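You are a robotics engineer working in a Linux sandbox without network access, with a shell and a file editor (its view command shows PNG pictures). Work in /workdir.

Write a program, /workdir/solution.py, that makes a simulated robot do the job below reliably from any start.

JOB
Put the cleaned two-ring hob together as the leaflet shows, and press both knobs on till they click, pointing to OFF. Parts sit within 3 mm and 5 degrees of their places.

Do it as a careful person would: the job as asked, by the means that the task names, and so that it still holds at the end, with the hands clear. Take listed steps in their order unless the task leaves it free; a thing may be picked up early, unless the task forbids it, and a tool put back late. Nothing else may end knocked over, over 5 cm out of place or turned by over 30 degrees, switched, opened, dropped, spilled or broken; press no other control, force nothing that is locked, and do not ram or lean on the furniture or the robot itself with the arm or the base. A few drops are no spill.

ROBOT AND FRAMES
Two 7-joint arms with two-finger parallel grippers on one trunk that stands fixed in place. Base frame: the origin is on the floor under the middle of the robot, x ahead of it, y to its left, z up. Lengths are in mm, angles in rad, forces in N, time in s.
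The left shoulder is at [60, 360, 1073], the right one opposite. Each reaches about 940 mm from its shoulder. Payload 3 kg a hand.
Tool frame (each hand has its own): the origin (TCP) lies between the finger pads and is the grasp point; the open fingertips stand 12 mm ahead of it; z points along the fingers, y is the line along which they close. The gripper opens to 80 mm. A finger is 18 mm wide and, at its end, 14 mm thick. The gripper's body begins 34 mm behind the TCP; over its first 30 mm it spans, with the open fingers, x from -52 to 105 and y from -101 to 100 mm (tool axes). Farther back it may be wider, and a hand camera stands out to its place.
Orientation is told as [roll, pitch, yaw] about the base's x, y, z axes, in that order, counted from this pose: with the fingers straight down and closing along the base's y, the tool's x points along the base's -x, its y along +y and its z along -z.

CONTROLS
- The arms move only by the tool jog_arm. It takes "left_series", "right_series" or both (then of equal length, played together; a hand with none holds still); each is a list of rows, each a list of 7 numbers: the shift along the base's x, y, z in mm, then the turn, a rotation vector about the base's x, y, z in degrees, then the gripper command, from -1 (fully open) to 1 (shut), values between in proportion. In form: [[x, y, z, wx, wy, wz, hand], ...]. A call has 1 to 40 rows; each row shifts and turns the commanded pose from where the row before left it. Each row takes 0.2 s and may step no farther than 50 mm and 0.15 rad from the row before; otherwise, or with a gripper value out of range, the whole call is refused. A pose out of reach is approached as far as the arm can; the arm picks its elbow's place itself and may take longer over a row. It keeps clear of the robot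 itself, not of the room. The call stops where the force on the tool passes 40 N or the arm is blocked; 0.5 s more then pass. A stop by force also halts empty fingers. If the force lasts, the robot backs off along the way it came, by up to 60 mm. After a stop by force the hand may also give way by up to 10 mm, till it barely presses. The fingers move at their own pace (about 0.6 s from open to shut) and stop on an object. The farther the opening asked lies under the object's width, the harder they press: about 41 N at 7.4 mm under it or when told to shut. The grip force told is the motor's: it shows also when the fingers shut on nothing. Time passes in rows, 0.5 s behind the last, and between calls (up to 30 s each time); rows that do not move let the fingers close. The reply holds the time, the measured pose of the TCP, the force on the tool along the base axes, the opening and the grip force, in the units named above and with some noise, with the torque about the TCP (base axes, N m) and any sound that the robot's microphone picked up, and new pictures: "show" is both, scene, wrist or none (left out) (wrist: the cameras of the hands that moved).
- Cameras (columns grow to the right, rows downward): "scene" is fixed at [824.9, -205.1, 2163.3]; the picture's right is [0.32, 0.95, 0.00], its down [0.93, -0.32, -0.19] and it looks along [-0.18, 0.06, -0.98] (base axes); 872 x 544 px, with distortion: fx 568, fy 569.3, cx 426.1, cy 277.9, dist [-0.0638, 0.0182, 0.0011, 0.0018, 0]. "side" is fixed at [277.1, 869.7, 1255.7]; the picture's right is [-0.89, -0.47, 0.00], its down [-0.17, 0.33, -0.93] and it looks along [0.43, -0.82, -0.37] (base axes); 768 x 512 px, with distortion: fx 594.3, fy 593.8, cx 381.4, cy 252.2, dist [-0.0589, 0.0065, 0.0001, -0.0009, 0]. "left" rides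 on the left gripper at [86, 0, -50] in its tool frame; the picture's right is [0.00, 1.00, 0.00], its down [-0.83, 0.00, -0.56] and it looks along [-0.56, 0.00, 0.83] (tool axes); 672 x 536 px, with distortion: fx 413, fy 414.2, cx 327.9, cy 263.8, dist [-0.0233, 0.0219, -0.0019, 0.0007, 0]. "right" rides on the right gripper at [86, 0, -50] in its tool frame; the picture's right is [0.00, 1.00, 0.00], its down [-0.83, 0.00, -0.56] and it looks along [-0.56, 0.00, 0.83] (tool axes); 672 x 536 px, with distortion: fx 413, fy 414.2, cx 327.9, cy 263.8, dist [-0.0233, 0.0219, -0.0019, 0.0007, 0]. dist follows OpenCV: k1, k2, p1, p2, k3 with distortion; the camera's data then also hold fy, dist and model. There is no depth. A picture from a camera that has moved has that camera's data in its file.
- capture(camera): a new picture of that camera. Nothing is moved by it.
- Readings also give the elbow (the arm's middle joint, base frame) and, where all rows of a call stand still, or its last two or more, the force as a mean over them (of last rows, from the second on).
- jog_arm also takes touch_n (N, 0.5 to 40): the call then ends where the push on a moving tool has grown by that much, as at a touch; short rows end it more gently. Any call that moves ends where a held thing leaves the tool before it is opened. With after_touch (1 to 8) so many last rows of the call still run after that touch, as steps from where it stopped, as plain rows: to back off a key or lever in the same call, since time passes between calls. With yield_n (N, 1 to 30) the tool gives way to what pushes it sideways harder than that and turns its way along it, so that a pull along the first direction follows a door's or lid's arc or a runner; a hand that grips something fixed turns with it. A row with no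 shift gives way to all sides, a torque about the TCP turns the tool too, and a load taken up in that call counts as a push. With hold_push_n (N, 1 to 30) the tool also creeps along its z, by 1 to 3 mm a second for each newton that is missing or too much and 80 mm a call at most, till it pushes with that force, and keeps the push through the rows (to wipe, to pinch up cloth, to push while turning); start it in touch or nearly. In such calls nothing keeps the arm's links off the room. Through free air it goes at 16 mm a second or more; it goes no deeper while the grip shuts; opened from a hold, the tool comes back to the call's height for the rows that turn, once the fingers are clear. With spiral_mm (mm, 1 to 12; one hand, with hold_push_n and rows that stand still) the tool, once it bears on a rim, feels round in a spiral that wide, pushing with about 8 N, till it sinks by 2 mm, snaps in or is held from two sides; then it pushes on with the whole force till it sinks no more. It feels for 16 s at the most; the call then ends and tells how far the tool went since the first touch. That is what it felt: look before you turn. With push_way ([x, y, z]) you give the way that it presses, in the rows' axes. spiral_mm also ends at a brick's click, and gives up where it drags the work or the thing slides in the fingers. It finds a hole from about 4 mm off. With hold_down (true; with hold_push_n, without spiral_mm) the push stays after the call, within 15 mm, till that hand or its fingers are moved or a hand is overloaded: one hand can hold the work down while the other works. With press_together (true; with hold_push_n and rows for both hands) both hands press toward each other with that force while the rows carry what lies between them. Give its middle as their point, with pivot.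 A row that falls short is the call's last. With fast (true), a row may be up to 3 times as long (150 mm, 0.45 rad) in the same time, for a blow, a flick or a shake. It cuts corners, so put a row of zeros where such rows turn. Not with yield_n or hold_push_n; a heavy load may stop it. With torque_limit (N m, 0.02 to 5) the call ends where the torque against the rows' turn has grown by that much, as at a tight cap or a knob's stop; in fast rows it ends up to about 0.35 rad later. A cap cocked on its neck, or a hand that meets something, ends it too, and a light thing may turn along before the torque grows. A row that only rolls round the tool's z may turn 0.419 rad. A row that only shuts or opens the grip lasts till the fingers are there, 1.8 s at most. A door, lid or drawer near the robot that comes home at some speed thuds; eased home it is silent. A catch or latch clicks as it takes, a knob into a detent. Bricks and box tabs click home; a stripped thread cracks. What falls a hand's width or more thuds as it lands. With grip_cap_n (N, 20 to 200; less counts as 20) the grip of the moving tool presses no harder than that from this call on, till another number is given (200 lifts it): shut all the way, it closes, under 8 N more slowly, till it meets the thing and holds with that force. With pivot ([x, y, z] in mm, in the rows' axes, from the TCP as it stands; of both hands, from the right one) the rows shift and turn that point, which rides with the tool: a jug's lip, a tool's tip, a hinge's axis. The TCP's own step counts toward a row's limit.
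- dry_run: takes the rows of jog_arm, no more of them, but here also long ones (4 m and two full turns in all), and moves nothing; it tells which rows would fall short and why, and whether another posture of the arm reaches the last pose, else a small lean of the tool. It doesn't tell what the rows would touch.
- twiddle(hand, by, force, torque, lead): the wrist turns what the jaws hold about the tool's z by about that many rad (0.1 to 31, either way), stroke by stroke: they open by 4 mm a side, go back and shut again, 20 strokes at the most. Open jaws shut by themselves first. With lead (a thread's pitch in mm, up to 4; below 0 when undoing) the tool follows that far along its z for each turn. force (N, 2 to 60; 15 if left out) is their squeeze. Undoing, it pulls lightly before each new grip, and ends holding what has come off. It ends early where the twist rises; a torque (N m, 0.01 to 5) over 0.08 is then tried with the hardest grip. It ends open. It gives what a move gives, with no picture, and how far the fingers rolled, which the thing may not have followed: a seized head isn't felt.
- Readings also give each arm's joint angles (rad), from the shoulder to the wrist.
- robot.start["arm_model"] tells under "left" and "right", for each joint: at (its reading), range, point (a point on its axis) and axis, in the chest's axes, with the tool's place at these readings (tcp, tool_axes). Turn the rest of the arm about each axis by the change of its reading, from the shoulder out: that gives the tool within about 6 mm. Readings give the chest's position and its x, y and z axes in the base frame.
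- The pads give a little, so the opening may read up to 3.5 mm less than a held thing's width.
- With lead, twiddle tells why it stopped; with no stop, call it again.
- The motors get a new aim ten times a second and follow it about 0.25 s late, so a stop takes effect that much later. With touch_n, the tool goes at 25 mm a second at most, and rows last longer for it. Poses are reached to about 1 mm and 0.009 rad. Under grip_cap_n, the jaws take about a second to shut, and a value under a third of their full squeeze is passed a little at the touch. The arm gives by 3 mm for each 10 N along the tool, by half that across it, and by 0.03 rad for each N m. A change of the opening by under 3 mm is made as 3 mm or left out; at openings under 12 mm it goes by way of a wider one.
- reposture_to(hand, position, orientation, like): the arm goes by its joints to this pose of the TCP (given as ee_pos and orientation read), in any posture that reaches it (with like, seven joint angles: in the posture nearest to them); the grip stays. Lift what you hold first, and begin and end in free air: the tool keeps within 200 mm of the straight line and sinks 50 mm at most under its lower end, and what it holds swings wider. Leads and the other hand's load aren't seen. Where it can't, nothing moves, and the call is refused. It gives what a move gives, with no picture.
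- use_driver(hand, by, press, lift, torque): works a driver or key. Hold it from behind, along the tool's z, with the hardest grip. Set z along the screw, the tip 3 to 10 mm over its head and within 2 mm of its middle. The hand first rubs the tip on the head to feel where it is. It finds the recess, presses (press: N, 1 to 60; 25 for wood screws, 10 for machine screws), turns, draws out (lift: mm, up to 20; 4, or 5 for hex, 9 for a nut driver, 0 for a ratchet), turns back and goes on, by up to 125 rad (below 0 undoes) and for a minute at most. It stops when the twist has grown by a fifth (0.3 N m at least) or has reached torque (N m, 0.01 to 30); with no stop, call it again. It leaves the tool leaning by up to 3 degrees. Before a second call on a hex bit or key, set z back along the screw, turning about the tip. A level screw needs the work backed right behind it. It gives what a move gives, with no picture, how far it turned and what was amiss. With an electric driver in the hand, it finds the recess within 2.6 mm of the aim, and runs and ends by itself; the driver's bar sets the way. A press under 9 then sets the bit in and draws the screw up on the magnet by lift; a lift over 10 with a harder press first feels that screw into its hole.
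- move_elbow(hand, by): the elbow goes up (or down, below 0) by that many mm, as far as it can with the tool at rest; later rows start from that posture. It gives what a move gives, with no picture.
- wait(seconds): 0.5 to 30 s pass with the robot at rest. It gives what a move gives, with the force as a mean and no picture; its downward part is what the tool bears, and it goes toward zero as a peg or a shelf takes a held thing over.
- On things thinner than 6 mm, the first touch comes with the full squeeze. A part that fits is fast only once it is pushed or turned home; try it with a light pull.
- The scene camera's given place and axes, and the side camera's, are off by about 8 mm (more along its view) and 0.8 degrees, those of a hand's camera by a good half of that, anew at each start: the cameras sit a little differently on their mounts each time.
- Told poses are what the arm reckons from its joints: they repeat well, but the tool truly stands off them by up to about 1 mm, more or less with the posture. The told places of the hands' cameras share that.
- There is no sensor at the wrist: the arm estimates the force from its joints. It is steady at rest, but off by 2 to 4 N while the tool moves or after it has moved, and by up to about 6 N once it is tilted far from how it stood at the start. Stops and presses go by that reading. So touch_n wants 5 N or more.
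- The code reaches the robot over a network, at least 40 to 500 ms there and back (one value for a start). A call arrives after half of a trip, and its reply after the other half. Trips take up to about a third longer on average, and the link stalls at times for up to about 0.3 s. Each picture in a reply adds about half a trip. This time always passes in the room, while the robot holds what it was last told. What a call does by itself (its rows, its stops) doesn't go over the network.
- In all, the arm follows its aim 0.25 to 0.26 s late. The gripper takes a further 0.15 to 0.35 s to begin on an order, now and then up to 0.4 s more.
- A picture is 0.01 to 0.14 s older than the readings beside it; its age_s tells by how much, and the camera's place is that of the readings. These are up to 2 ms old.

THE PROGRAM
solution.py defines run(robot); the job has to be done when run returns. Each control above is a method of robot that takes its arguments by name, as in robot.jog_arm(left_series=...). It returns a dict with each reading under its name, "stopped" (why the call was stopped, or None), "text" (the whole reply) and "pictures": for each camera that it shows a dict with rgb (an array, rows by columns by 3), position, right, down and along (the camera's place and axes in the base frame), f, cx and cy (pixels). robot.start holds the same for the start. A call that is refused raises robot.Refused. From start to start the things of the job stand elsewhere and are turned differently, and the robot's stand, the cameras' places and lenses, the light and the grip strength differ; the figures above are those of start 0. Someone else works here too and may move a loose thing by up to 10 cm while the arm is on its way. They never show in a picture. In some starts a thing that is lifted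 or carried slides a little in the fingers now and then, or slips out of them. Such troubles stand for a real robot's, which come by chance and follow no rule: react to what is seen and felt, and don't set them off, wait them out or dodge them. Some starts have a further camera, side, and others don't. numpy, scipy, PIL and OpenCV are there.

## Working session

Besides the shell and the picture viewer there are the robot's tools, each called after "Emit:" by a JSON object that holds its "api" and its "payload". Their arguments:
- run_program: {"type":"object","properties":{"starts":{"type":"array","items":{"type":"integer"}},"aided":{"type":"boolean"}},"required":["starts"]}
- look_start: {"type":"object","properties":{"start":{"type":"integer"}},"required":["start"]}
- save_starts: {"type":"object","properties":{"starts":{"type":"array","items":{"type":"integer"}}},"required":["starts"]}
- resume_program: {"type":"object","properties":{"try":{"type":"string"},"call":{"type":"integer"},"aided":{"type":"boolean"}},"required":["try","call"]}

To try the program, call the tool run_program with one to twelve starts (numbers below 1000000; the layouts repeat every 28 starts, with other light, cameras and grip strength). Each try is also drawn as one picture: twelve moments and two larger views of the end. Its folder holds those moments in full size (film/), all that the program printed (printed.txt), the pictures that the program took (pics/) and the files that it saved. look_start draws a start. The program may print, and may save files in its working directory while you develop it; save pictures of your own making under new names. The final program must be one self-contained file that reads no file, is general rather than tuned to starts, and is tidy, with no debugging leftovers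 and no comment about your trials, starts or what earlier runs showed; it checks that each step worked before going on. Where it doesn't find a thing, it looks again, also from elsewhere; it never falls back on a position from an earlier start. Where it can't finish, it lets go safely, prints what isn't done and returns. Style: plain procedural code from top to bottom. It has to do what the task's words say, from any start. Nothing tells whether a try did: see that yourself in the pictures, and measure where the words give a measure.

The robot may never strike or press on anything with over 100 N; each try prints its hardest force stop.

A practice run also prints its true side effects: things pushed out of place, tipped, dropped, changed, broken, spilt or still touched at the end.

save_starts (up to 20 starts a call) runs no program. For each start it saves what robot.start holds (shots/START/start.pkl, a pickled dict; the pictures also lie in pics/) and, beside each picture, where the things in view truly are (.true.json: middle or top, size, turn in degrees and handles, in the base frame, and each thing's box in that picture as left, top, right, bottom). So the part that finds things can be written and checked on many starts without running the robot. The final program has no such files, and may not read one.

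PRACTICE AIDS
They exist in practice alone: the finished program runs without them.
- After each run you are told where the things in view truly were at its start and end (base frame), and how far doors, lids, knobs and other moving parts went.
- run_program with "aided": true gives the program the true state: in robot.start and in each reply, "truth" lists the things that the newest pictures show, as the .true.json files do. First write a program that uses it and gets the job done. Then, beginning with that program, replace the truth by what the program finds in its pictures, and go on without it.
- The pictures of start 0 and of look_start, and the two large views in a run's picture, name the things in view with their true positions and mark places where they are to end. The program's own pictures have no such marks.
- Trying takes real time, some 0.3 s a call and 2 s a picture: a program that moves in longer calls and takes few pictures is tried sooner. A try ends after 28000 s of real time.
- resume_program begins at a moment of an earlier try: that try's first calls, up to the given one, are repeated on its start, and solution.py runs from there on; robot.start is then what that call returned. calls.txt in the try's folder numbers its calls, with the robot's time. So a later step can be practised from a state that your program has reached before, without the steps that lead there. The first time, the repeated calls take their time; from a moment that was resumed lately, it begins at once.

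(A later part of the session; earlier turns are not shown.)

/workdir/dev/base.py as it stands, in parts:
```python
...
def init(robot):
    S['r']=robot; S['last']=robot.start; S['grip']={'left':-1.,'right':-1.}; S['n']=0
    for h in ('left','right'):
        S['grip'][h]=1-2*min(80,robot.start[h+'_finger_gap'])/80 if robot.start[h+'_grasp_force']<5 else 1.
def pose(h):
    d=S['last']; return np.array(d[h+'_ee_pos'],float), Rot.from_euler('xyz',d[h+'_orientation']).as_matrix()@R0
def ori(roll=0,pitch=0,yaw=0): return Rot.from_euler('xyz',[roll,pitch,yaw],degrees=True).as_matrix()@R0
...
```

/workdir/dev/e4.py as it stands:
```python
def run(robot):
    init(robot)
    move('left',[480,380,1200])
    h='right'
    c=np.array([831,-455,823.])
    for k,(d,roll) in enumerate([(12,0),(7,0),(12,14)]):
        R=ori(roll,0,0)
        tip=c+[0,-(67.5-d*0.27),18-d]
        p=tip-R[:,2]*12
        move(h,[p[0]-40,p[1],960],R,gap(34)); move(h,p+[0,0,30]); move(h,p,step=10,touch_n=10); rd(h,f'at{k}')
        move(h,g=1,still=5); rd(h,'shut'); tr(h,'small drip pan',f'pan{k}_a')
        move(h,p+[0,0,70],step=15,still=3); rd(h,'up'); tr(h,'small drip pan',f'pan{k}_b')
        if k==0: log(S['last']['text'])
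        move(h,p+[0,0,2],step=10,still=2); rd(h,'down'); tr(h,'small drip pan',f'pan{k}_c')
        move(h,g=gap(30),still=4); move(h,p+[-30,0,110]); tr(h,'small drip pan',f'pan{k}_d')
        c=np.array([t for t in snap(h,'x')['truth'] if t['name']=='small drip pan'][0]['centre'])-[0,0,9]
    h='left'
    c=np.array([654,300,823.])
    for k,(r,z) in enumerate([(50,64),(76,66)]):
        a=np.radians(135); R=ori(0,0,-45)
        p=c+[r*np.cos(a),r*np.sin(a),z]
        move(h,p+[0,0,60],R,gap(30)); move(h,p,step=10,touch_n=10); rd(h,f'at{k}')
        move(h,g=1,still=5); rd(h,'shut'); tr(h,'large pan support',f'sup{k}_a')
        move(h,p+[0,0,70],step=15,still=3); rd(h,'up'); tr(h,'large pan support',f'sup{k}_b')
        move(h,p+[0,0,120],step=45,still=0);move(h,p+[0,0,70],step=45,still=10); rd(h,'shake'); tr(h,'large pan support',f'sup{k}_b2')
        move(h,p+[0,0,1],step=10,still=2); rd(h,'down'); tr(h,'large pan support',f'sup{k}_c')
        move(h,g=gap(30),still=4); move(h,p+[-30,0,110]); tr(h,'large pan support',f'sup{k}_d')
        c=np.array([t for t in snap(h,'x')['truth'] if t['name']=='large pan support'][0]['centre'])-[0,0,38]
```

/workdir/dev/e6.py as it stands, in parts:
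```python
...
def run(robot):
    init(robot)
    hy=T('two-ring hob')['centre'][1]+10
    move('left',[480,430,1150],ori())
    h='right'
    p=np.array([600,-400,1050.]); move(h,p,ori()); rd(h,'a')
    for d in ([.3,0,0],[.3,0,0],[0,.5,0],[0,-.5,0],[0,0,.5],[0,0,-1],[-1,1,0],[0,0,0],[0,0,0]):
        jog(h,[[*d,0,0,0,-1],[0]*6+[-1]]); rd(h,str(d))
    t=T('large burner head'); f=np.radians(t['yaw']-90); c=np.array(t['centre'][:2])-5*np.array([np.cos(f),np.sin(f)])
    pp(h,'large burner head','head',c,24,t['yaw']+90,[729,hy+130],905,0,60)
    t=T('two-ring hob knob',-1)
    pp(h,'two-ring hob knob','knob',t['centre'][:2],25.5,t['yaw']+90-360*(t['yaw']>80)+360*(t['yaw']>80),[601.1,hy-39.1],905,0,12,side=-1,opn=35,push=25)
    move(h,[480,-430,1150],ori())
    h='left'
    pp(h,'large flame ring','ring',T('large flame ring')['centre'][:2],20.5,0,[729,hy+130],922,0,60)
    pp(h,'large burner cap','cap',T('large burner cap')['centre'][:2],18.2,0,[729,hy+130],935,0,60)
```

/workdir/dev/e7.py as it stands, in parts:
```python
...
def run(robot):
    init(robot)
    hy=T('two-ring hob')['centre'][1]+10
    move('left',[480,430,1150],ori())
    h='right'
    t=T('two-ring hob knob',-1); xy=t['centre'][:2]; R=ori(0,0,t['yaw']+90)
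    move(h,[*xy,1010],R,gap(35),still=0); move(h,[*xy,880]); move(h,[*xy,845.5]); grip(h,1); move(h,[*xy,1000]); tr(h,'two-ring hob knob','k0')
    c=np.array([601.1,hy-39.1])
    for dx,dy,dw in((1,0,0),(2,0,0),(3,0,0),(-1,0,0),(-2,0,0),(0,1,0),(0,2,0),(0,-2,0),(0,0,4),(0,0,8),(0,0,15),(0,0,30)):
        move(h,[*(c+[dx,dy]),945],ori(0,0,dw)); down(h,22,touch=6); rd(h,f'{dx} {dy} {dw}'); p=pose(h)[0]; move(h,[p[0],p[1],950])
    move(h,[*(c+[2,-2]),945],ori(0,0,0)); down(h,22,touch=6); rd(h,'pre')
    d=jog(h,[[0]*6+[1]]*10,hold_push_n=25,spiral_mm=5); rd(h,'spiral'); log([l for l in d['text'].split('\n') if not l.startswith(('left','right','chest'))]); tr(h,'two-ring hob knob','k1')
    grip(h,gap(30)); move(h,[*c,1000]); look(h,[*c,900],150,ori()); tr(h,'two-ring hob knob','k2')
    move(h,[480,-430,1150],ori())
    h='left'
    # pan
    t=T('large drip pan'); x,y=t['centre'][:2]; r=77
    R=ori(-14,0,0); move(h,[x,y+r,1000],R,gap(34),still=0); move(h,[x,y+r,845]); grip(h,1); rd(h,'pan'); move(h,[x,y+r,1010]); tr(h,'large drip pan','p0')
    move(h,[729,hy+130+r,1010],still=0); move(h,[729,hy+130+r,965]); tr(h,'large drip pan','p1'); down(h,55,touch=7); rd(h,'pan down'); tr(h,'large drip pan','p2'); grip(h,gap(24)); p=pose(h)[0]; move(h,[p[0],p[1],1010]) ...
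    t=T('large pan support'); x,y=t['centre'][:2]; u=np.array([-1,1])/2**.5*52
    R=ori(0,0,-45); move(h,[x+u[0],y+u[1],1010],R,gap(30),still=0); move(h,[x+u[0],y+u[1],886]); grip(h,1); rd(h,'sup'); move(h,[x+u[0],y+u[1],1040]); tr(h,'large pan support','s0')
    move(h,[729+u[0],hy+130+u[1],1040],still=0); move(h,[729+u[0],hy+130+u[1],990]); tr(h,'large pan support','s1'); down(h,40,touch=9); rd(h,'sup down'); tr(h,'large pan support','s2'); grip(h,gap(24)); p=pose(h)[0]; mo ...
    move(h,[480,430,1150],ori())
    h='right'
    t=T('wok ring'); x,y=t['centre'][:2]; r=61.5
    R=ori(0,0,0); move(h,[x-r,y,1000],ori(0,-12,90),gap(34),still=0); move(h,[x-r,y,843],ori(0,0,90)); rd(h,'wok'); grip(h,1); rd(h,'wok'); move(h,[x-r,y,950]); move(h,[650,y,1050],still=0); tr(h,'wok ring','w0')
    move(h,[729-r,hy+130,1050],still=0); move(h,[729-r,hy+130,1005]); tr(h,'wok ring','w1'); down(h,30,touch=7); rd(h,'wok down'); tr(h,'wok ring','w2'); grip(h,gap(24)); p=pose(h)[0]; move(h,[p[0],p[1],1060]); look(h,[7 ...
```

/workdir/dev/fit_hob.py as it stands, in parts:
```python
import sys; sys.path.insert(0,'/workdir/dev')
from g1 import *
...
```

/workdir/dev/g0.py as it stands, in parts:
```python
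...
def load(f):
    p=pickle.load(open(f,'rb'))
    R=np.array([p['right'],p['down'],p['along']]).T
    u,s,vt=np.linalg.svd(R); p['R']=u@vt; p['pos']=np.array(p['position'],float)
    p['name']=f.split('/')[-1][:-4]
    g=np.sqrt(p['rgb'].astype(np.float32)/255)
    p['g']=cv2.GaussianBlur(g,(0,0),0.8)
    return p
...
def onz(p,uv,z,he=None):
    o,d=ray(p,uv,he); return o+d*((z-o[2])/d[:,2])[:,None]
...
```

View /tmp/a.png

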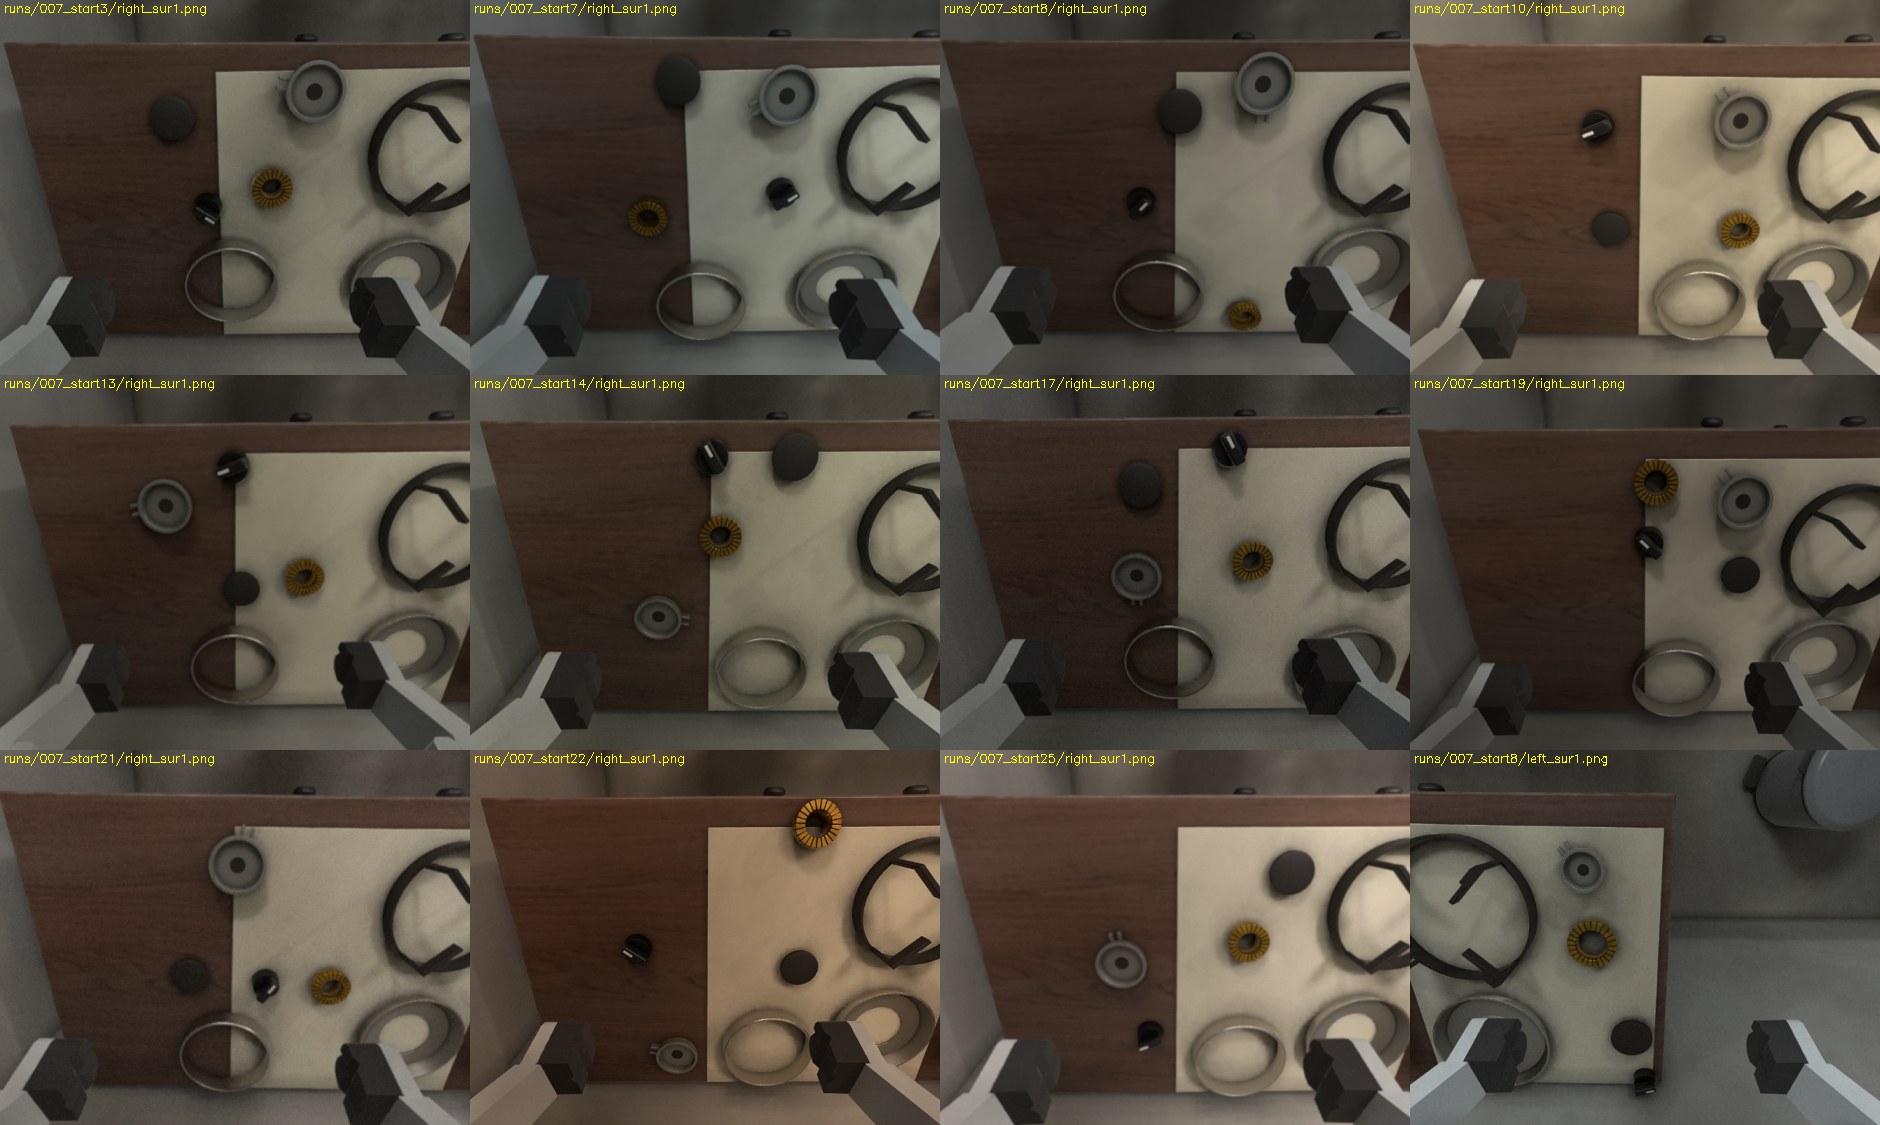

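```bash
cd /workdir; cat > /tmp/t.py <<'E'
import sys; sys.path.insert(0,'/workdir/dev')
from g0 import *
import glob
def ld(f):
    p=pickle.load(open(f,'rb')); p['rgb']=cv2.imdecode(p['rgb'],1)
    R=np.array([p['right'],p['down'],p['along']]).T
    u,s,vt=np.linalg.svd(R); p['R']=u@vt; p['pos']=np.array(p['position'],float); return p
for s in (3,5,8,10,13,14,17,19,21,22,25):
    p=ld(f'runs/007_start{s}/left_sur1.pkl'); g=cv2.GaussianBlur(p['rgb'].mean(2),(0,0),1.5)
    col=g[200:290,500:640].mean(1); v=200+np.argmax(np.diff(col))+.5
    print(s,onz(p,[570,v],0).round(), end=' ')
def edges(rgb):
    g=np.sqrt(cv2.GaussianBlur(rgb.astype(np.float32),(0,0),0.9)/255+.004)
    lum=g.mean(2); c1=cv2.GaussianBlur(g[...,0]-g[...,1],(0,0),1.)*2; c2=cv2.GaussianBlur((g[...,0]+g[...,1])/2-g[...,2],(0,0),1.)*1
    f=np.dstack([lum,c1,c2])
    gx=cv2.Sobel(f,-1,1,0)/8; gy=cv2.Sobel(f,-1,0,1)/8
    a=(gx*gx).sum(2); b=(gy*gy).sum(2); c=(gx*gy).sum(2)
    th=.5*np.arctan2(2*c,a-b); m=np.sqrt(np.hypot(a-b,2*c))
    med=np.median(m); 
    e=cv2.Canny((m*np.cos(th)*20000).astype(np.int16),(m*np.sin(th)*20000).astype(np.int16),20000*max(.0025,2.2*med),20000*max(.006,4*med),L2gradient=True)
    print(round(med,4),end=' ')
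    return e
ims=[]
for s in (3,7,8,10,17,21):
    p=ld(f'runs/007_start{s}/right_sur1.pkl'); e=edges(p['rgb']); im=p['rgb'][:,:,::-1].copy(); im[e>0]=(0,255,255); ims.append(im[:,40:])
cv2.imwrite('/tmp/a.png',np.vstack([np.hstack(ims[:3]),np.hstack(ims[3:])]))
E
python3 /tmp/t.py
```

```text
3 [[ 960. 1183.    0.]] 5 [[ 954. 1231.    0.]] 8 [[ 940. 1227.    0.]] 10 [[ 966. 1126.    0.]] 13 [[ 948. 1232.    0.]] 14 [[ 948. 1227.    0.]] 17 [[ 962. 1223.    0.]] 19 [[ 956. 1128.    0.]] 21 [[ 947. 1185.    0.]] 22 [[ 956. 1236.    0.]] 25 [[ 950. 1230.    0.]] 0.0035 0.0024 0.0022 0.0026 0.0041 0.0042 
```

View /tmp/a.png

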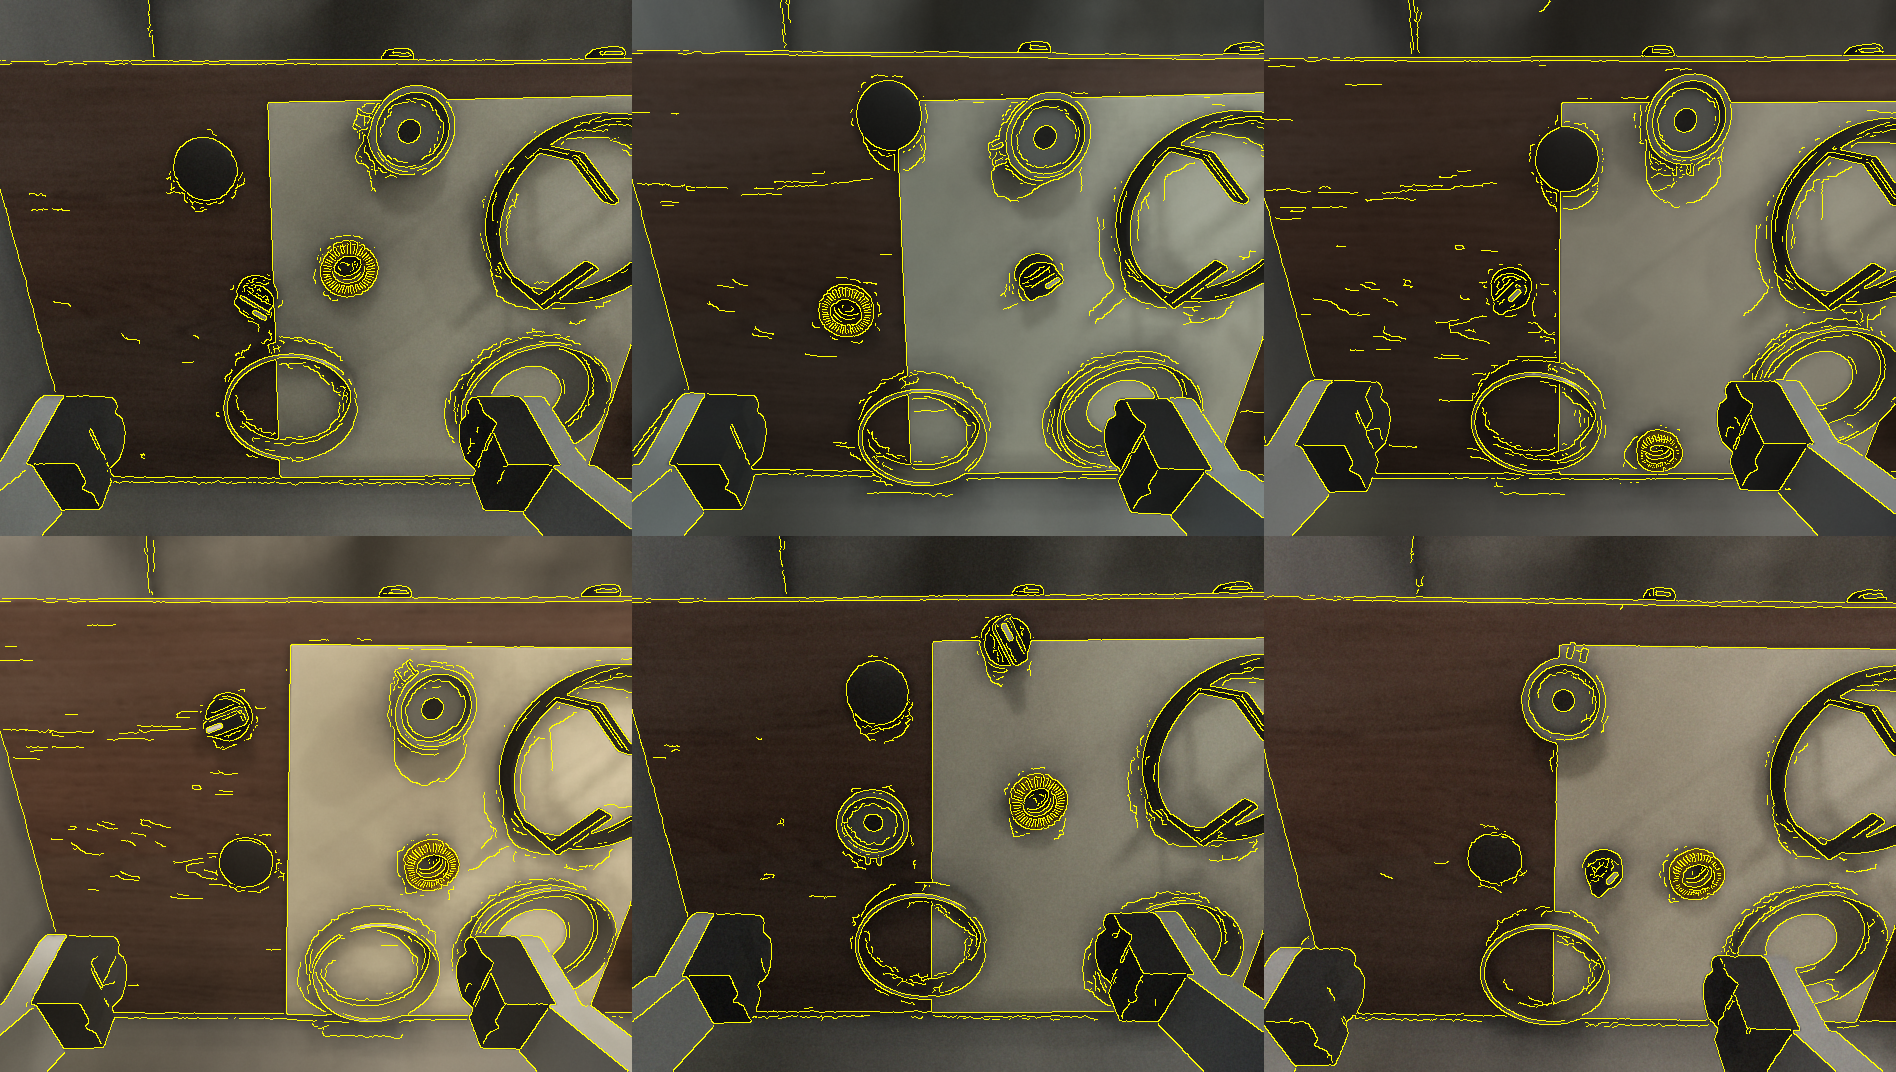

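```bash
mkdir -p /workdir/src; cd /workdir; cat > src/a_shapes.py <<'E'
"""Put the two-ring hob together as its leaflet shows.

Each hand finds the hob and calibrates its camera on it and on its own fingers.
The parts are found by matching their edges. Each is looked at before it is
gripped, measured in the hand, lowered until it bears, and checked in its place.
Lengths are in mm and angles in degrees; poses are 4 x 4 matrices.
"""
import cv2
import numpy as np
from numpy.linalg import inv, norm
from scipy.spatial.transform import Rotation

X, Y, Z = np.eye(3)
RANDOM = np.random.default_rng(0)


# ---------------------------------------------------------------- poses

def frame(shift=(0, 0, 0), turn=(0, 0, 0)):
    """The pose, or array of poses, with this shift and rotation vector."""
    shift, turn = np.broadcast_arrays(np.asarray(shift, float), np.asarray(turn, float))
    pose = np.zeros(shift.shape[:-1] + (4, 4))
    rotation = Rotation.from_rotvec(np.radians(turn).reshape(-1, 3))
    pose[..., :3, :3] = rotation.as_matrix().reshape(shift.shape + (3,))
    pose[..., :3, 3] = shift
    pose[..., 3, 3] = 1
    return pose


def turned(axis, angles):
    return frame(turn=np.multiply.outer(angles, axis))


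def place_points(pose, points):
    return points @ np.swapaxes(pose[..., :3, :3], -1, -2) + pose[..., None, :3, 3]


def turn_of(pose):
    return np.degrees(Rotation.from_matrix(pose[:3, :3]).as_rotvec())


def tilt_of(pose):
    return np.degrees(np.arccos(np.clip(pose[..., 2, 2], -1, 1)))


def yaw_of(pose):
    return np.degrees(np.arctan2(pose[..., 1, 0] - pose[..., 0, 1], pose[..., 0, 0] + pose[..., 1, 1]))


def wrap(angle, period=360):
    return (angle + period / 2) % period - period / 2


def grid(*axes):
    return np.stack(np.meshgrid(*axes, indexing="ij"), -1).reshape(-1, len(axes))


# ---------------------------------------------------------------- shapes
# A shape stands on z = 0 and is drawn as it is to sit on the hob, x pointing to the back.

def circle(radius, height, count):
    angle = (np.arange(count) + 0.5) * 2 * np.pi / count
    cos, sin = np.cos(angle), np.sin(angle)
    return np.c_[radius * cos, radius * sin, np.full(count, height), -sin, cos, 0 * angle]


def line(start, end, count):
    start, way = np.array(start, float), np.subtract(end, start)
    along = (np.arange(count)[:, None] + 0.5) / count
    return np.c_[start + along * way, np.tile(way / norm(way), (count, 1))]


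def loop(corners, spacing):
    sides = zip(corners, list(corners[1:]) + [corners[0]])
    return np.vstack([line(a, b, int(np.ceil(norm(np.subtract(b, a)) / spacing))) for a, b in sides])


def move_edges(pose, edges):
    return np.c_[place_points(pose, edges[:, :3]), edges[:, 3:] @ pose[:3, :3].T]


def make_shape(profile, rims, blocks=(), lines=(), paint=None, period=0):
    """A turned body (profile: r, z) with blocks (low corner, high corner, angle about z).

    Rims and lines are the edges that a camera sees; paint lists spots of a known
    colour; period is the turn after which it looks the same, 0 if it is round.
    """
    section = np.zeros((400, 400), np.uint8)
    cv2.fillPoly(section, [np.round(np.array(profile) * 4).astype(np.int32)], 1)
    section = cv2.erode(section, np.ones((3, 3), np.uint8)) > 0
    section[-1] = section[:, -1] = section[0] = False
    outline = loop([(r, 0, z) for r, z in profile], 1.5)
    cloud = [circle(r, z, int(4 * r) + 4)[:, :3] for r, z in outline[:, [0, 2]]]
    for low, high, angle in blocks:
        axes = [np.linspace(a, b, int((b - a) / 2) + 2) for a, b in zip(low, high)]
        cloud.append(place_points(turned(Z, angle), grid(*axes)))
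    cloud = np.vstack(cloud)
    rims = [circle(r, z, int(np.clip(1.6 * r, 20, 64))) for r, z in rims]
    return {"section": section, "blocks": blocks, "cloud": cloud, "period": period,
            "edges": np.vstack(rims + list(lines)), "rims": np.vstack(rims), "paint": paint or {},
            "radius": max(r for r, _ in profile), "height": cloud[:, 2].max()}


def spots(radius, height, count=12):
    return circle(radius, height, count)[:, :3]


def pan_shape(r):
    hole = 0.49 * r + 0.8
    profile = [(hole, 0), (r - 8.5, 0), (r, 18), (r - 2.7, 18), (r - 10.4, 2.4), (hole, 2.4)]
    return make_shape(profile, [(r, 18), (r - 2.7, 18), (r - 10.4, 2.4), (hole, 2.4), (r - 8.5, 0)],
                      paint={"grey": spots(r - 20, 2.4)})


def head_shape(r):
    stem, dot = r / 3, r / 3 - 1.7
    profile = [(0, 0), (stem, 0), (stem, 12), (r - 4, 12), (r, 17.5), (r, 26), (r - 4.2, 26),
               (r - 5.4, 18.2), (0, 18.2)]
    blocks, lines = [], []
    for a, b in ((3.55, 6.45), (-6.45, -3.55)):
        blocks.append(((-r - 10, a, 13), (-r + 2, b, 21), 0))
        for y in (a, b):
            lines += [line((-r - 10, y, 21), (-r - 1, y, 21), 6), line((-r - 10, y, 13), (-r - 10, y, 21), 4),
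                      line((-r - 10, y, 13), (-r - 1, y, 13), 3)]
        lines.append(line((-r - 10, a, 13), (-r - 10, b, 13), 2))
    return make_shape(profile, [(r - 0.6, 26), (r - 4.2, 26), (r - 5.4, 18.2), (dot, 18.2), (r, 17.5)],
                      blocks, lines, {"black": spots(dot / 2, 18.2, 4), "grey": spots(r - 2.4, 26)}, 360)


def ring_shape(r):
    bore = r - 9.9
    profile = [(bore, 0), (r - 5.6, 0), (r - 5.6, 7.5), (r, 7.5), (r, 19), (bore, 19)]
    return make_shape(profile, [(r, 19), (bore, 19), (r, 7.5), (bore, 0)], paint={"brass": spots(r - 5, 19, 17)})


def cap_shape(r):
    profile = [(0, 0), (r - 12, 0), (r - 12, 5.5), (r, 5.5), (r, 12.2), (0, 14)]
    top = np.vstack([spots(0.25 * r, 13.5, 6), spots(0.7 * r, 13)])
    return make_shape(profile, [(r, 12.2), (r, 5.5)], paint={"black": top, "plain": top})


def support_shape(r, lugs):
    tip = 0.66 * r - 19.5
    blocks, lines, arms = [], [], []
    for angle in (45, 135, 225, 315):
        turn = turned(Z, angle)
        blocks += [((r - 5, -2.5, 18), (r + 1, 2.5, 54), angle), ((tip, -2.5, 54), (r + 1, 2.5, 66), angle)]
        if lugs:
            blocks.append(((65.5, -2.5, 66), (r + 1, 2.5, 76), angle))
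        for y in (-2.5, 2.5):
            lines += [move_edges(turn, edge) for edge in (
                line((tip, y, 66), (64 if lugs else r, y, 66), 6), line((tip, y, 54), (r - 6, y, 54), 6),
                line((r + 1, y, 22), (r + 1, y, 64), 4), line((r - 5, y, 22), (r - 5, y, 52), 3))]
        arms.append(place_points(turn, line((tip + 3, 0, 66), (62, 0, 66), 3)[:, :3]))
    profile = [(r - 3.7, 0), (r, 0), (r, 20), (r - 3.7, 20)]
    return make_shape(profile, profile, blocks, lines, {"black": np.vstack(arms + [spots(r - 1.8, 20, 14)])}, 90)


def wok_shape():
    profile = [(60, 0), (63, 0), (63, 24), (60, 24)]
    return make_shape(profile, profile)


def knob_shape():
    lines = [loop([(1.7, -1.7, 28.7), (14.4, -1.7, 28.7), (14.4, 1.7, 28.7), (1.7, 1.7, 28.7)], 1.3),
             loop([(-15.5, -5.5, 28.2), (15.5, -5.5, 28.2), (15.5, 5.5, 28.2), (-15.5, 5.5, 28.2)], 4)]
    paint = {"black": np.vstack([line((-13, y, 28.7), (-3, y, 28.7), 3)[:, :3] for y in (-2, 2)]),
             "grey": line((4, 0, 28.7), (12, 0, 28.7), 4)[:, :3]}
    return make_shape([(0, 0), (18.4, 0), (16.6, 13), (0, 13)], [(18.4, 0.3), (16.6, 13)],
                      [((-16, -6, 12), (16, 6, 28.7), 0)], lines, paint, 360)


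def base_shape(r):
    tube = r / 3 + 2
    profile = [(0, 0), (r, 0), (r, 2.5), (r - 2.15, 5.9), (tube, 5.9), (tube, 17), (tube - 3, 17),
               (tube - 3, 5.9), (0, 5.9)]
    igniter = ((2.4 - r, -2.3, 5), (7 - r, 2.3, 32), 0)
    return make_shape(profile, [(r, 2.5), (r - 2.15, 5.9), (tube, 17), (tube - 3, 17)], [igniter])


def spindle_shape():
    return make_shape([(0, 0), (10.7, 0), (10.7, 0.9), (3.3, 0.9), (3.3, 13), (0, 13)], [(10.7, 0.9)])


def finger_shape(gap):
    """The edges and colours of both fingers, in the tool's frame."""
    edges, black, grey = [], [], []
    for side in (1, -1):
        def at(x, out, z):
            return x, side * (gap / 2 + out), z
        edges += [line(at(7.2, 1.5, 11.5), at(7.2, 8, 11.5), 6), line(at(8.2, 9.25, 9), at(8.2, 9.25, -4.8), 8),
                  line(at(-8.2, 1, -4.8), at(-8.2, 7, -4.8), 6), line(at(8.2, 7.8, -4.8), at(-8.2, 7.8, -4.8), 8)]
        black += [at(8.2, 7, z) for z in (-2, 2, 6)]
        grey += [at(8.2, 11, z) for z in (-2, 2, 6)]
    return {"edges": np.vstack(edges), "paint": {"black": np.array(black), "grey": np.array(grey)}}


SHAPES = {
    "large drip pan": pan_shape(81), "small drip pan": pan_shape(69),
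    "large burner head": head_shape(30), "small burner head": head_shape(24),
    "large flame ring": ring_shape(29.6), "small flame ring": ring_shape(23.6),
    "large burner cap": cap_shape(29.6), "small burner cap": cap_shape(23.6),
    "large pan support": support_shape(87, True), "small pan support": support_shape(75, False),
    "wok ring": wok_shape(), "left knob": knob_shape(), "right knob": knob_shape(),
}

# The hob's frame lies on its top, in line with the burners and midway between its sides.
LARGE, SMALL = np.array([0, 130, 0]), np.array([0, -135, 0])
SPINDLES = {"left": np.array([-127.9, 39.1, 0]), "right": np.array([-127.9, -39.1, 0])}
FIXTURES = [(base_shape(39.2), frame(LARGE)), (base_shape(33.2), frame(SMALL))] + [
    (spindle_shape(), frame(spot)) for spot in SPINDLES.values()]
COUNTER = -78.5
E
cat > src/b_vision.py <<'E'


# ---------------------------------------------------------------- seeing

DIRECTIONS = 12
RAY_STEPS = np.r_[np.arange(1, 10, 0.8), np.arange(10, 110, 2)][:, None]


def make_view(picture, tool, mount, gap):
    """A picture without distortion, with its edges and colours worked out."""
    lens = np.array([[picture["f"], 0, picture["cx"]], [0, picture["fy"], picture["cy"]], [0, 0, 1]])
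    height, width = picture["rgb"].shape[:2]
    maps = cv2.initUndistortRectifyMap(lens, np.array(picture["dist"], float), None, lens,
                                       (width, height), cv2.CV_32FC1)
    rgb = cv2.remap(picture["rgb"].astype(np.float32), *maps, cv2.INTER_CUBIC, borderMode=cv2.BORDER_REPLICATE)
    rgb = np.sqrt(np.maximum(cv2.GaussianBlur(rgb, (0, 0), 0.8), 0) / 255 + 0.004)
    light = rgb.mean(2)
    rgb *= 0.75 / rgb[light >= np.percentile(light, 90)].mean(0)
    red, green, blue = cv2.split(cv2.GaussianBlur(rgb, (0, 0), 1.1))
    light, redness, yellowness = rgb.mean(2), red - green, green - blue
    layers = np.dstack([light, 2 * redness, yellowness])

    dx, dy = cv2.Sobel(layers, -1, 1, 0) / 8, cv2.Sobel(layers, -1, 0, 1) / 8
    even, odd = (dx * dx - dy * dy).sum(2), 2 * (dx * dy).sum(2)
    strength, angle = np.sqrt(np.hypot(even, odd)), np.arctan2(odd, even) / 2
    grain = max(np.median(strength), 0.0012)
    slopes = [(np.minimum(strength / grain, 300) * 100 * f(angle)).astype(np.int16) for f in (np.cos, np.sin)]
    edges = cv2.Canny(*slopes, 220, 400, L2gradient=True) > 0
    distance = np.stack([
        cv2.distanceTransform((~edges | (abs(wrap(np.degrees(angle) - 90 - way, 180)) > 19)).astype(np.uint8),
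                              cv2.DIST_L2, 3) for way in np.arange(DIRECTIONS) * 180 / DIRECTIONS])

    def above(value, level, softness):
        return np.clip(0.5 + (value - level) / softness, 0, 1)
    brass = above(yellowness / light, 0.2, 0.15)
    neutral = (1 - brass) * (1 - above(redness / light, 0.09, 0.08))
    paint = {"brass": brass, "black": neutral * (1 - above(light, 0.5, 0.2)),
             "grey": neutral * above(light, 0.42, 0.15),
             "plain": 1 - above(cv2.blur(strength, (5, 5)), 0.008 + grain, 0.012)}
    view = {"focal": np.diag(lens)[:2], "centre": lens[:2, 2], "layers": layers, "grain": grain,
            "distance": distance, "paint": paint, "tool": tool, "gap": gap, "eye": inv(tool @ mount)}
    view["clear"] = np.pad(np.ones((height - 8, width - 8), np.uint8), 4)
    return view


def hide_fingers(view):
    """Leave out the parts of a view that the fingers cover."""
    for side in (1, -1):
        for section in ([(0, 12.5), (14.5, 12.5), (0, -6), (16, -6)], [(7, -5), (16, -5), (16, -30), (28, -30)]):
            corners = [(x, side * (view["gap"] / 2 + out), z) for x in (-9.5, 9.5) for out, z in section]
            pixels = project(view, place_points(view["eye"] @ view["tool"], np.array(corners)))
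            cv2.fillConvexPoly(view["clear"], cv2.convexHull(np.round(pixels).astype(np.int32)), 0)
    return view


def project(view, points):
    return points[..., :2] / np.maximum(points[..., 2:], 1) * view["focal"] + view["centre"]


def pixel_index(view, points):
    height, width = view["clear"].shape
    pixels = np.rint(project(view, points))
    return pixels[..., 1].clip(0, height - 1).astype(int), pixels[..., 0].clip(0, width - 1).astype(int)


def unhidden(shape, seen_as, points):
    """Which of a shape's points its own body leaves in sight; seen_as is its pose in the camera."""
    if "section" not in shape:
        return np.ones(len(points), bool)
    rays = inv(seen_as)[:3, 3] - points
    trail = points[:, None] + RAY_STEPS * (rays / norm(rays, axis=1, keepdims=True))[:, None]
    cell = np.rint(4 * np.stack([trail[..., 2], np.hypot(trail[..., 0], trail[..., 1])])).clip(0, 399)
    inside = shape["section"][tuple(cell.astype(int))]
    for low, high, angle in shape["blocks"]:
        local = trail @ turned(Z, angle)[:3, :3]
        inside |= ((local > np.add(low, 0.3)) & (local < np.subtract(high, 0.3))).all(-1)
    return ~inside.any(1)


def edges_in_sight(shape, seen_as, which="edges"):
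    return shape[which][unhidden(shape, seen_as, shape[which][:, :3])]


def edge_score(view, edges, seen_as, slack):
    """How well the edges, at each of these poses in the camera, lie on the picture's edges (0 to 1)."""
    points = place_points(seen_as, edges[:, :3])
    ways = edges[:, 3:] @ np.swapaxes(seen_as[..., :3, :3], -1, -2)
    flat = ways[..., :2] * points[..., 2:] - points[..., :2] * ways[..., 2:]
    direction = np.rint(np.arctan2(flat[..., 1], flat[..., 0]) * DIRECTIONS / np.pi).astype(int) % DIRECTIONS
    row, column = pixel_index(view, points)
    match = 1 / (1 + (view["distance"][direction, row, column] / slack) ** 2)
    clear = view["clear"][row, column]
    count = clear.sum(-1)
    return (match * clear).sum(-1) / (count + 0.25 * (len(edges) - count) + 1e-9)


def paint_score(view, shape, seen_as):
    """How well the shape's colours agree with the picture at each of these poses (0 to 1)."""
    score = np.ones(seen_as.shape[:-2])
    for colour, points in shape["paint"].items():
        index = pixel_index(view, place_points(seen_as, points))
        clear = view["clear"][index]
        score *= 0.4 + 0.6 * ((view["paint"][colour][index] * clear).sum(-1) + 0.5) / (clear.sum(-1) + 0.5)
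    return score


def quality(view, shape, pose):
    seen_as = view["eye"] @ pose
    return float(edge_score(view, edges_in_sight(shape, seen_as), seen_as, 1.8) * paint_score(view, shape, seen_as))


def nearest_edges(view, pixels, normals, reach):
    """The distance along each normal to the most likely edge, and that edge's weight."""
    offsets = np.arange(-reach - 1, reach + 1.1, 0.5)
    strip = 0
    for aside in (-1.5, 0, 1.5):
        where = (pixels + aside * normals[:, ::-1] * (1, -1))[:, None] + normals[:, None] * offsets[:, None]
        strip = strip + cv2.remap(view["layers"], where.astype(np.float32), None, cv2.INTER_CUBIC,
                                  borderMode=cv2.BORDER_REPLICATE) / 3
    slope = norm(strip[:, 2:] - strip[:, :-2], axis=2)
    before, here, after, offsets = slope[:, :-2], slope[:, 1:-1], slope[:, 2:], offsets[2:-2]
    merit = np.sqrt(here) * np.exp(-1.4 * (offsets / reach) ** 2) * (here >= np.maximum(before, after))
    best = np.arange(len(pixels)), merit.argmax(1)
    fine = 0.25 * (before - after)[best] / ((before - 2 * here + after)[best] - 1e-9)
    weight = np.clip((here[best] - 1.5 * view["grain"]) / 0.02, 0, 1) * (merit[best] > 0)
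    return offsets[best[1]] + fine.clip(-0.25, 0.25), weight


def refine(sightings, poses_for, unknowns, reaches):
    """Fit unknowns, each expected within -1 to 1, so that the shapes' edges fall on those seen.

    sightings lists (view, shape); poses_for(unknowns) gives each one's pose in its camera.
    """
    for reach in reaches:
        found = []
        for (view, shape), seen_as in zip(sightings, poses_for(unknowns)):
            edges = edges_in_sight(shape, seen_as)
            edges = edges[view["clear"][pixel_index(view, place_points(seen_as, edges[:, :3]))] > 0]
            pixels = project(view, place_points(seen_as, edges[:, :3]))
            ways = project(view, place_points(seen_as, edges[:, :3] + 0.1 * edges[:, 3:])) - pixels
            normals = ways[:, ::-1] * (1, -1) / (norm(ways, axis=1, keepdims=True) + 1e-9)
            offset, weight = nearest_edges(view, pixels, normals, reach) if len(edges) else np.zeros((2, 0))
            found.append((view, edges[:, :3], pixels + normals * offset[:, None], normals, weight))

        def misses(values):
            return np.concatenate([((project(view, place_points(seen_as, points)) - target) * normals).sum(1)
                                   for (view, points, target, normals, _), seen_as in zip(found, poses_for(values))])
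        weight = np.concatenate([item[4] for item in found])
        miss = misses(unknowns)
        slopes = np.stack([(misses(unknowns + step) - miss) / 0.01 for step in 0.01 * np.eye(len(unknowns))], 1)
        change = np.zeros(len(unknowns))
        for _ in range(4):
            trust = slopes.T * weight / (1 + ((miss + slopes @ change) / max(0.6, reach / 4)) ** 2)
            change = -np.linalg.solve(trust @ slopes + np.eye(len(unknowns)), trust @ miss + unknowns)
        unknowns = unknowns + change
    return unknowns


def fit(view, shape, guess, spread, pivot=None, tries=500):
    """The quality and pose of the best match near a guess.

    spread tells how far the guess may be off: shifts and turns in the frame pivot.
    """
    pivot = frame(guess[:3, 3]) if pivot is None else pivot
    spread, rest = np.array(spread, float), inv(pivot) @ guess

    def pose_for(values):
        return pivot @ frame(values[..., :3] * spread[:3], values[..., 3:] * spread[3:]) @ rest
    blur = spread[:3].max() * view["focal"][0] / norm((view["eye"] @ guess)[:3, 3])
    best = np.zeros((1, 6))
    for scale in (1, 0.55, 0.3, 0.16, 0.08):
        edges = edges_in_sight(shape, view["eye"] @ pose_for(best[0]))
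        values = np.vstack([best, best[RANDOM.integers(len(best), size=tries)]
                            + scale * RANDOM.normal(size=(tries, 6))])
        seen_as = view["eye"] @ pose_for(values)
        score = edge_score(view, edges, seen_as, max(1.5, 0.3 * scale * blur)) * paint_score(view, shape, seen_as)
        best = values[np.argsort(0.004 * (values ** 2).sum(1) - score)[:int(4 + 24 * scale)]]
    values = refine([(view, shape)], lambda v: [view["eye"] @ pose_for(v)], best[0], (3.5, 2.5, 2))
    return quality(view, shape, pose_for(values)), pose_for(values)


def scan(view, shape, guesses, count):
    """The best few spots for a shape's round edges; each guess stands for a square of 48 mm."""
    steps = np.arange(-22.5, 24, 3)
    shifts = frame(grid(steps, steps, [0]))
    scores, poses = [], []
    for guess in guesses[view["clear"][pixel_index(view, (view["eye"] @ guesses)[:, :3, 3])] >= 0]:
        seen_as = view["eye"] @ guess
        if (abs(project(view, seen_as[:3, 3]) - view["centre"]) > view["centre"] + 30).any():
            continue
        rims = edges_in_sight(shape, seen_as, "rims")
        seen_as = view["eye"] @ shifts @ guess
        score = edge_score(view, rims[::1 + len(rims) // 70], seen_as, 3)
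        if not shape["period"]:
            score = score * paint_score(view, shape, seen_as)
        scores.append(score.max())
        poses.append(shifts[score.argmax()] @ guess)
    best = []
    for index in np.argsort(scores)[::-1]:
        if len(best) < count and all(norm(poses[index][:3, 3] - pose[:3, 3]) > 12 for pose in best):
            best.append(poses[index])
    return best
E
cat > dev/h.py <<'E'
import sys,pickle,glob,time,os
src=''.join(open(f).read() for f in sorted(glob.glob('/workdir/src/[a-y]_*.py')))
exec(compile(src,'src','exec'))
DOWN0=np.diag([-1.,1,-1,1])
def ld(f):
    p=pickle.load(open(f,'rb'))
    if p['rgb'].ndim<3: p['rgb']=cv2.imdecode(p['rgb'],1)
    if 'reading' in p:
        h=p['hand']; r=p['reading']; T=np.eye(4); T[:3,:3]=Rotation.from_euler('xyz',r[h+'_orientation']).as_matrix()@DOWN0[:3,:3]; T[:3,3]=r[h+'_ee_pos']; p['tool']=T; p['gap']=r[h+'_finger_gap']
    elif 'tool' not in p:
        T=np.eye(4); T[:3,:3]=p['tcp'][1]; T[:3,3]=p['tcp'][0]; p['tool']=T
    C=np.eye(4); u,s,vt=np.linalg.svd(np.array([p['right'],p['down'],p['along']]).T); C[:3,:3]=u@vt; C[:3,3]=p['position']; p['told']=C
    return p
M0=frame([86.2,0,-51.1],[-26.82,-26.82,87.1])
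def draw(p,view,items,crop=None,size=450,text=''):
    lens=np.array([[p["f"],0,p["cx"]],[0,p["fy"],p["cy"]],[0,0,1]])
    im=cv2.undistort(p['rgb'],lens,np.array(p['dist']))[:,:,::-1]; im=(255*(im/255.)**.7).astype(np.uint8)
    im[view['clear']==0]=im[view['clear']==0]*.6+[60,0,0]
    uv=[project(view,place_points(view['eye']@pose,edges_in_sight(sh,view['eye']@pose)[:,:3])) for sh,pose in items]
    uv=np.vstack(uv+[np.zeros((0,2))]); uv=uv[(uv[:,0]>0)&(uv[:,0]<672)&(uv[:,1]>0)&(uv[:,1]<536)]
    if crop and len(uv): lo=uv.min(0);hi=uv.max(0);c=(lo+hi)/2;h=(hi-lo).max()/2+12; H=size
    else: c=np.array([336,268.]);h=336; H=int(size*536/672)
    s=size/2/h; M=np.array([[s,0,size/2-c[0]*s],[0,s,H/2-c[1]*s]])
    im=cv2.warpAffine(im,M,(size,H),flags=cv2.INTER_CUBIC)
    for u in uv@M[:,:2].T+M[:,2]: cv2.circle(im,(int(u[0]*8),int(u[1]*8)),8 if crop else 4,(0,0,255),-1,cv2.LINE_AA,3)
    cv2.putText(im,text,(3,12),0,.45,(0,255,255),1); return im
def sheet(ims,cols,f='/tmp/a.png'):
    ims=list(ims)
    while len(ims)%cols: ims.append(ims[0]*0)
    cv2.imwrite(f,np.vstack([np.hstack(ims[i:i+cols]) for i in range(0,len(ims),cols)]))
np.set_printoptions(precision=2,suppress=True,linewidth=200)
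E
cat > /tmp/t.py <<'E'
exec(open('/workdir/dev/h.py').read())
for s in (3,5,10):
  for h in('left','right'):
    for n in ('hob','cal0','cal1','cal2','cal3','sur0','sur1'):
        p=ld(f'/workdir/runs/007_start{s}/{h}_{n}.pkl'); D=p['told']@inv(p['tool']@M0); d=p['told'][:3,3]-(p['tool']@M0)[:3,3]
        print(s,h[0],d.round(1),turn_of(D).round(2),end=' | ') if n in('hob','cal1','cal2') else 0
    print()
E
python3 /tmp/t.py
```

```text
3 l [-0.6 -0.7 -0.2] [-0.1  -0.02  0.  ] | 3 l [-0.4 -0.6 -0.6] [-0.07 -0.08  0.03] | 3 l [-0.6 -0.6 -0.7] [-0.03 -0.06 -0.02] | 
3 r [-0.5 -0.7 -0.1] [-0.02  0.02  0.04] | 3 r [-0.2 -0.   0.1] [-0.01  0.01  0.07] | 3 r [-0.2  0.1  0.2] [-0.08  0.   -0.03] | 
5 l [ 1.1 -0.8 -0.6] [-0.07  0.04 -0.07] | 5 l [ 1.  -0.7 -1. ] [-0.09  0.02  0.04] | 5 l [ 1.4 -0.9 -0.4] [-0.04  0.11  0.03] | 
5 r [0.1 0.1 0.4] [-0.1   0.12 -0.05] | 5 r [0.  0.1 0.1] [-0.05  0.08  0.  ] | 5 r [ 0.2 -0.3  0.5] [-0.09  0.13  0.04] | 
10 l [-0.6 -0.7 -0.7] [ 0.04  0.04 -0.03] | 10 l [-0.8 -0.7 -0.5] [-0.02 -0.06 -0.01] | 10 l [-0.5 -0.8 -0.6] [-0.03  0.05 -0.03] | 
10 r [-0.1 -0.1 -0. ] [ 0.04 -0.04 -0.06] | 10 r [-0.1  0.2 -0.3] [ 0.01  0.   -0.06] | 10 r [-0.2 -0.2 -0. ] [-0.02  0.01 -0.04] | 
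```

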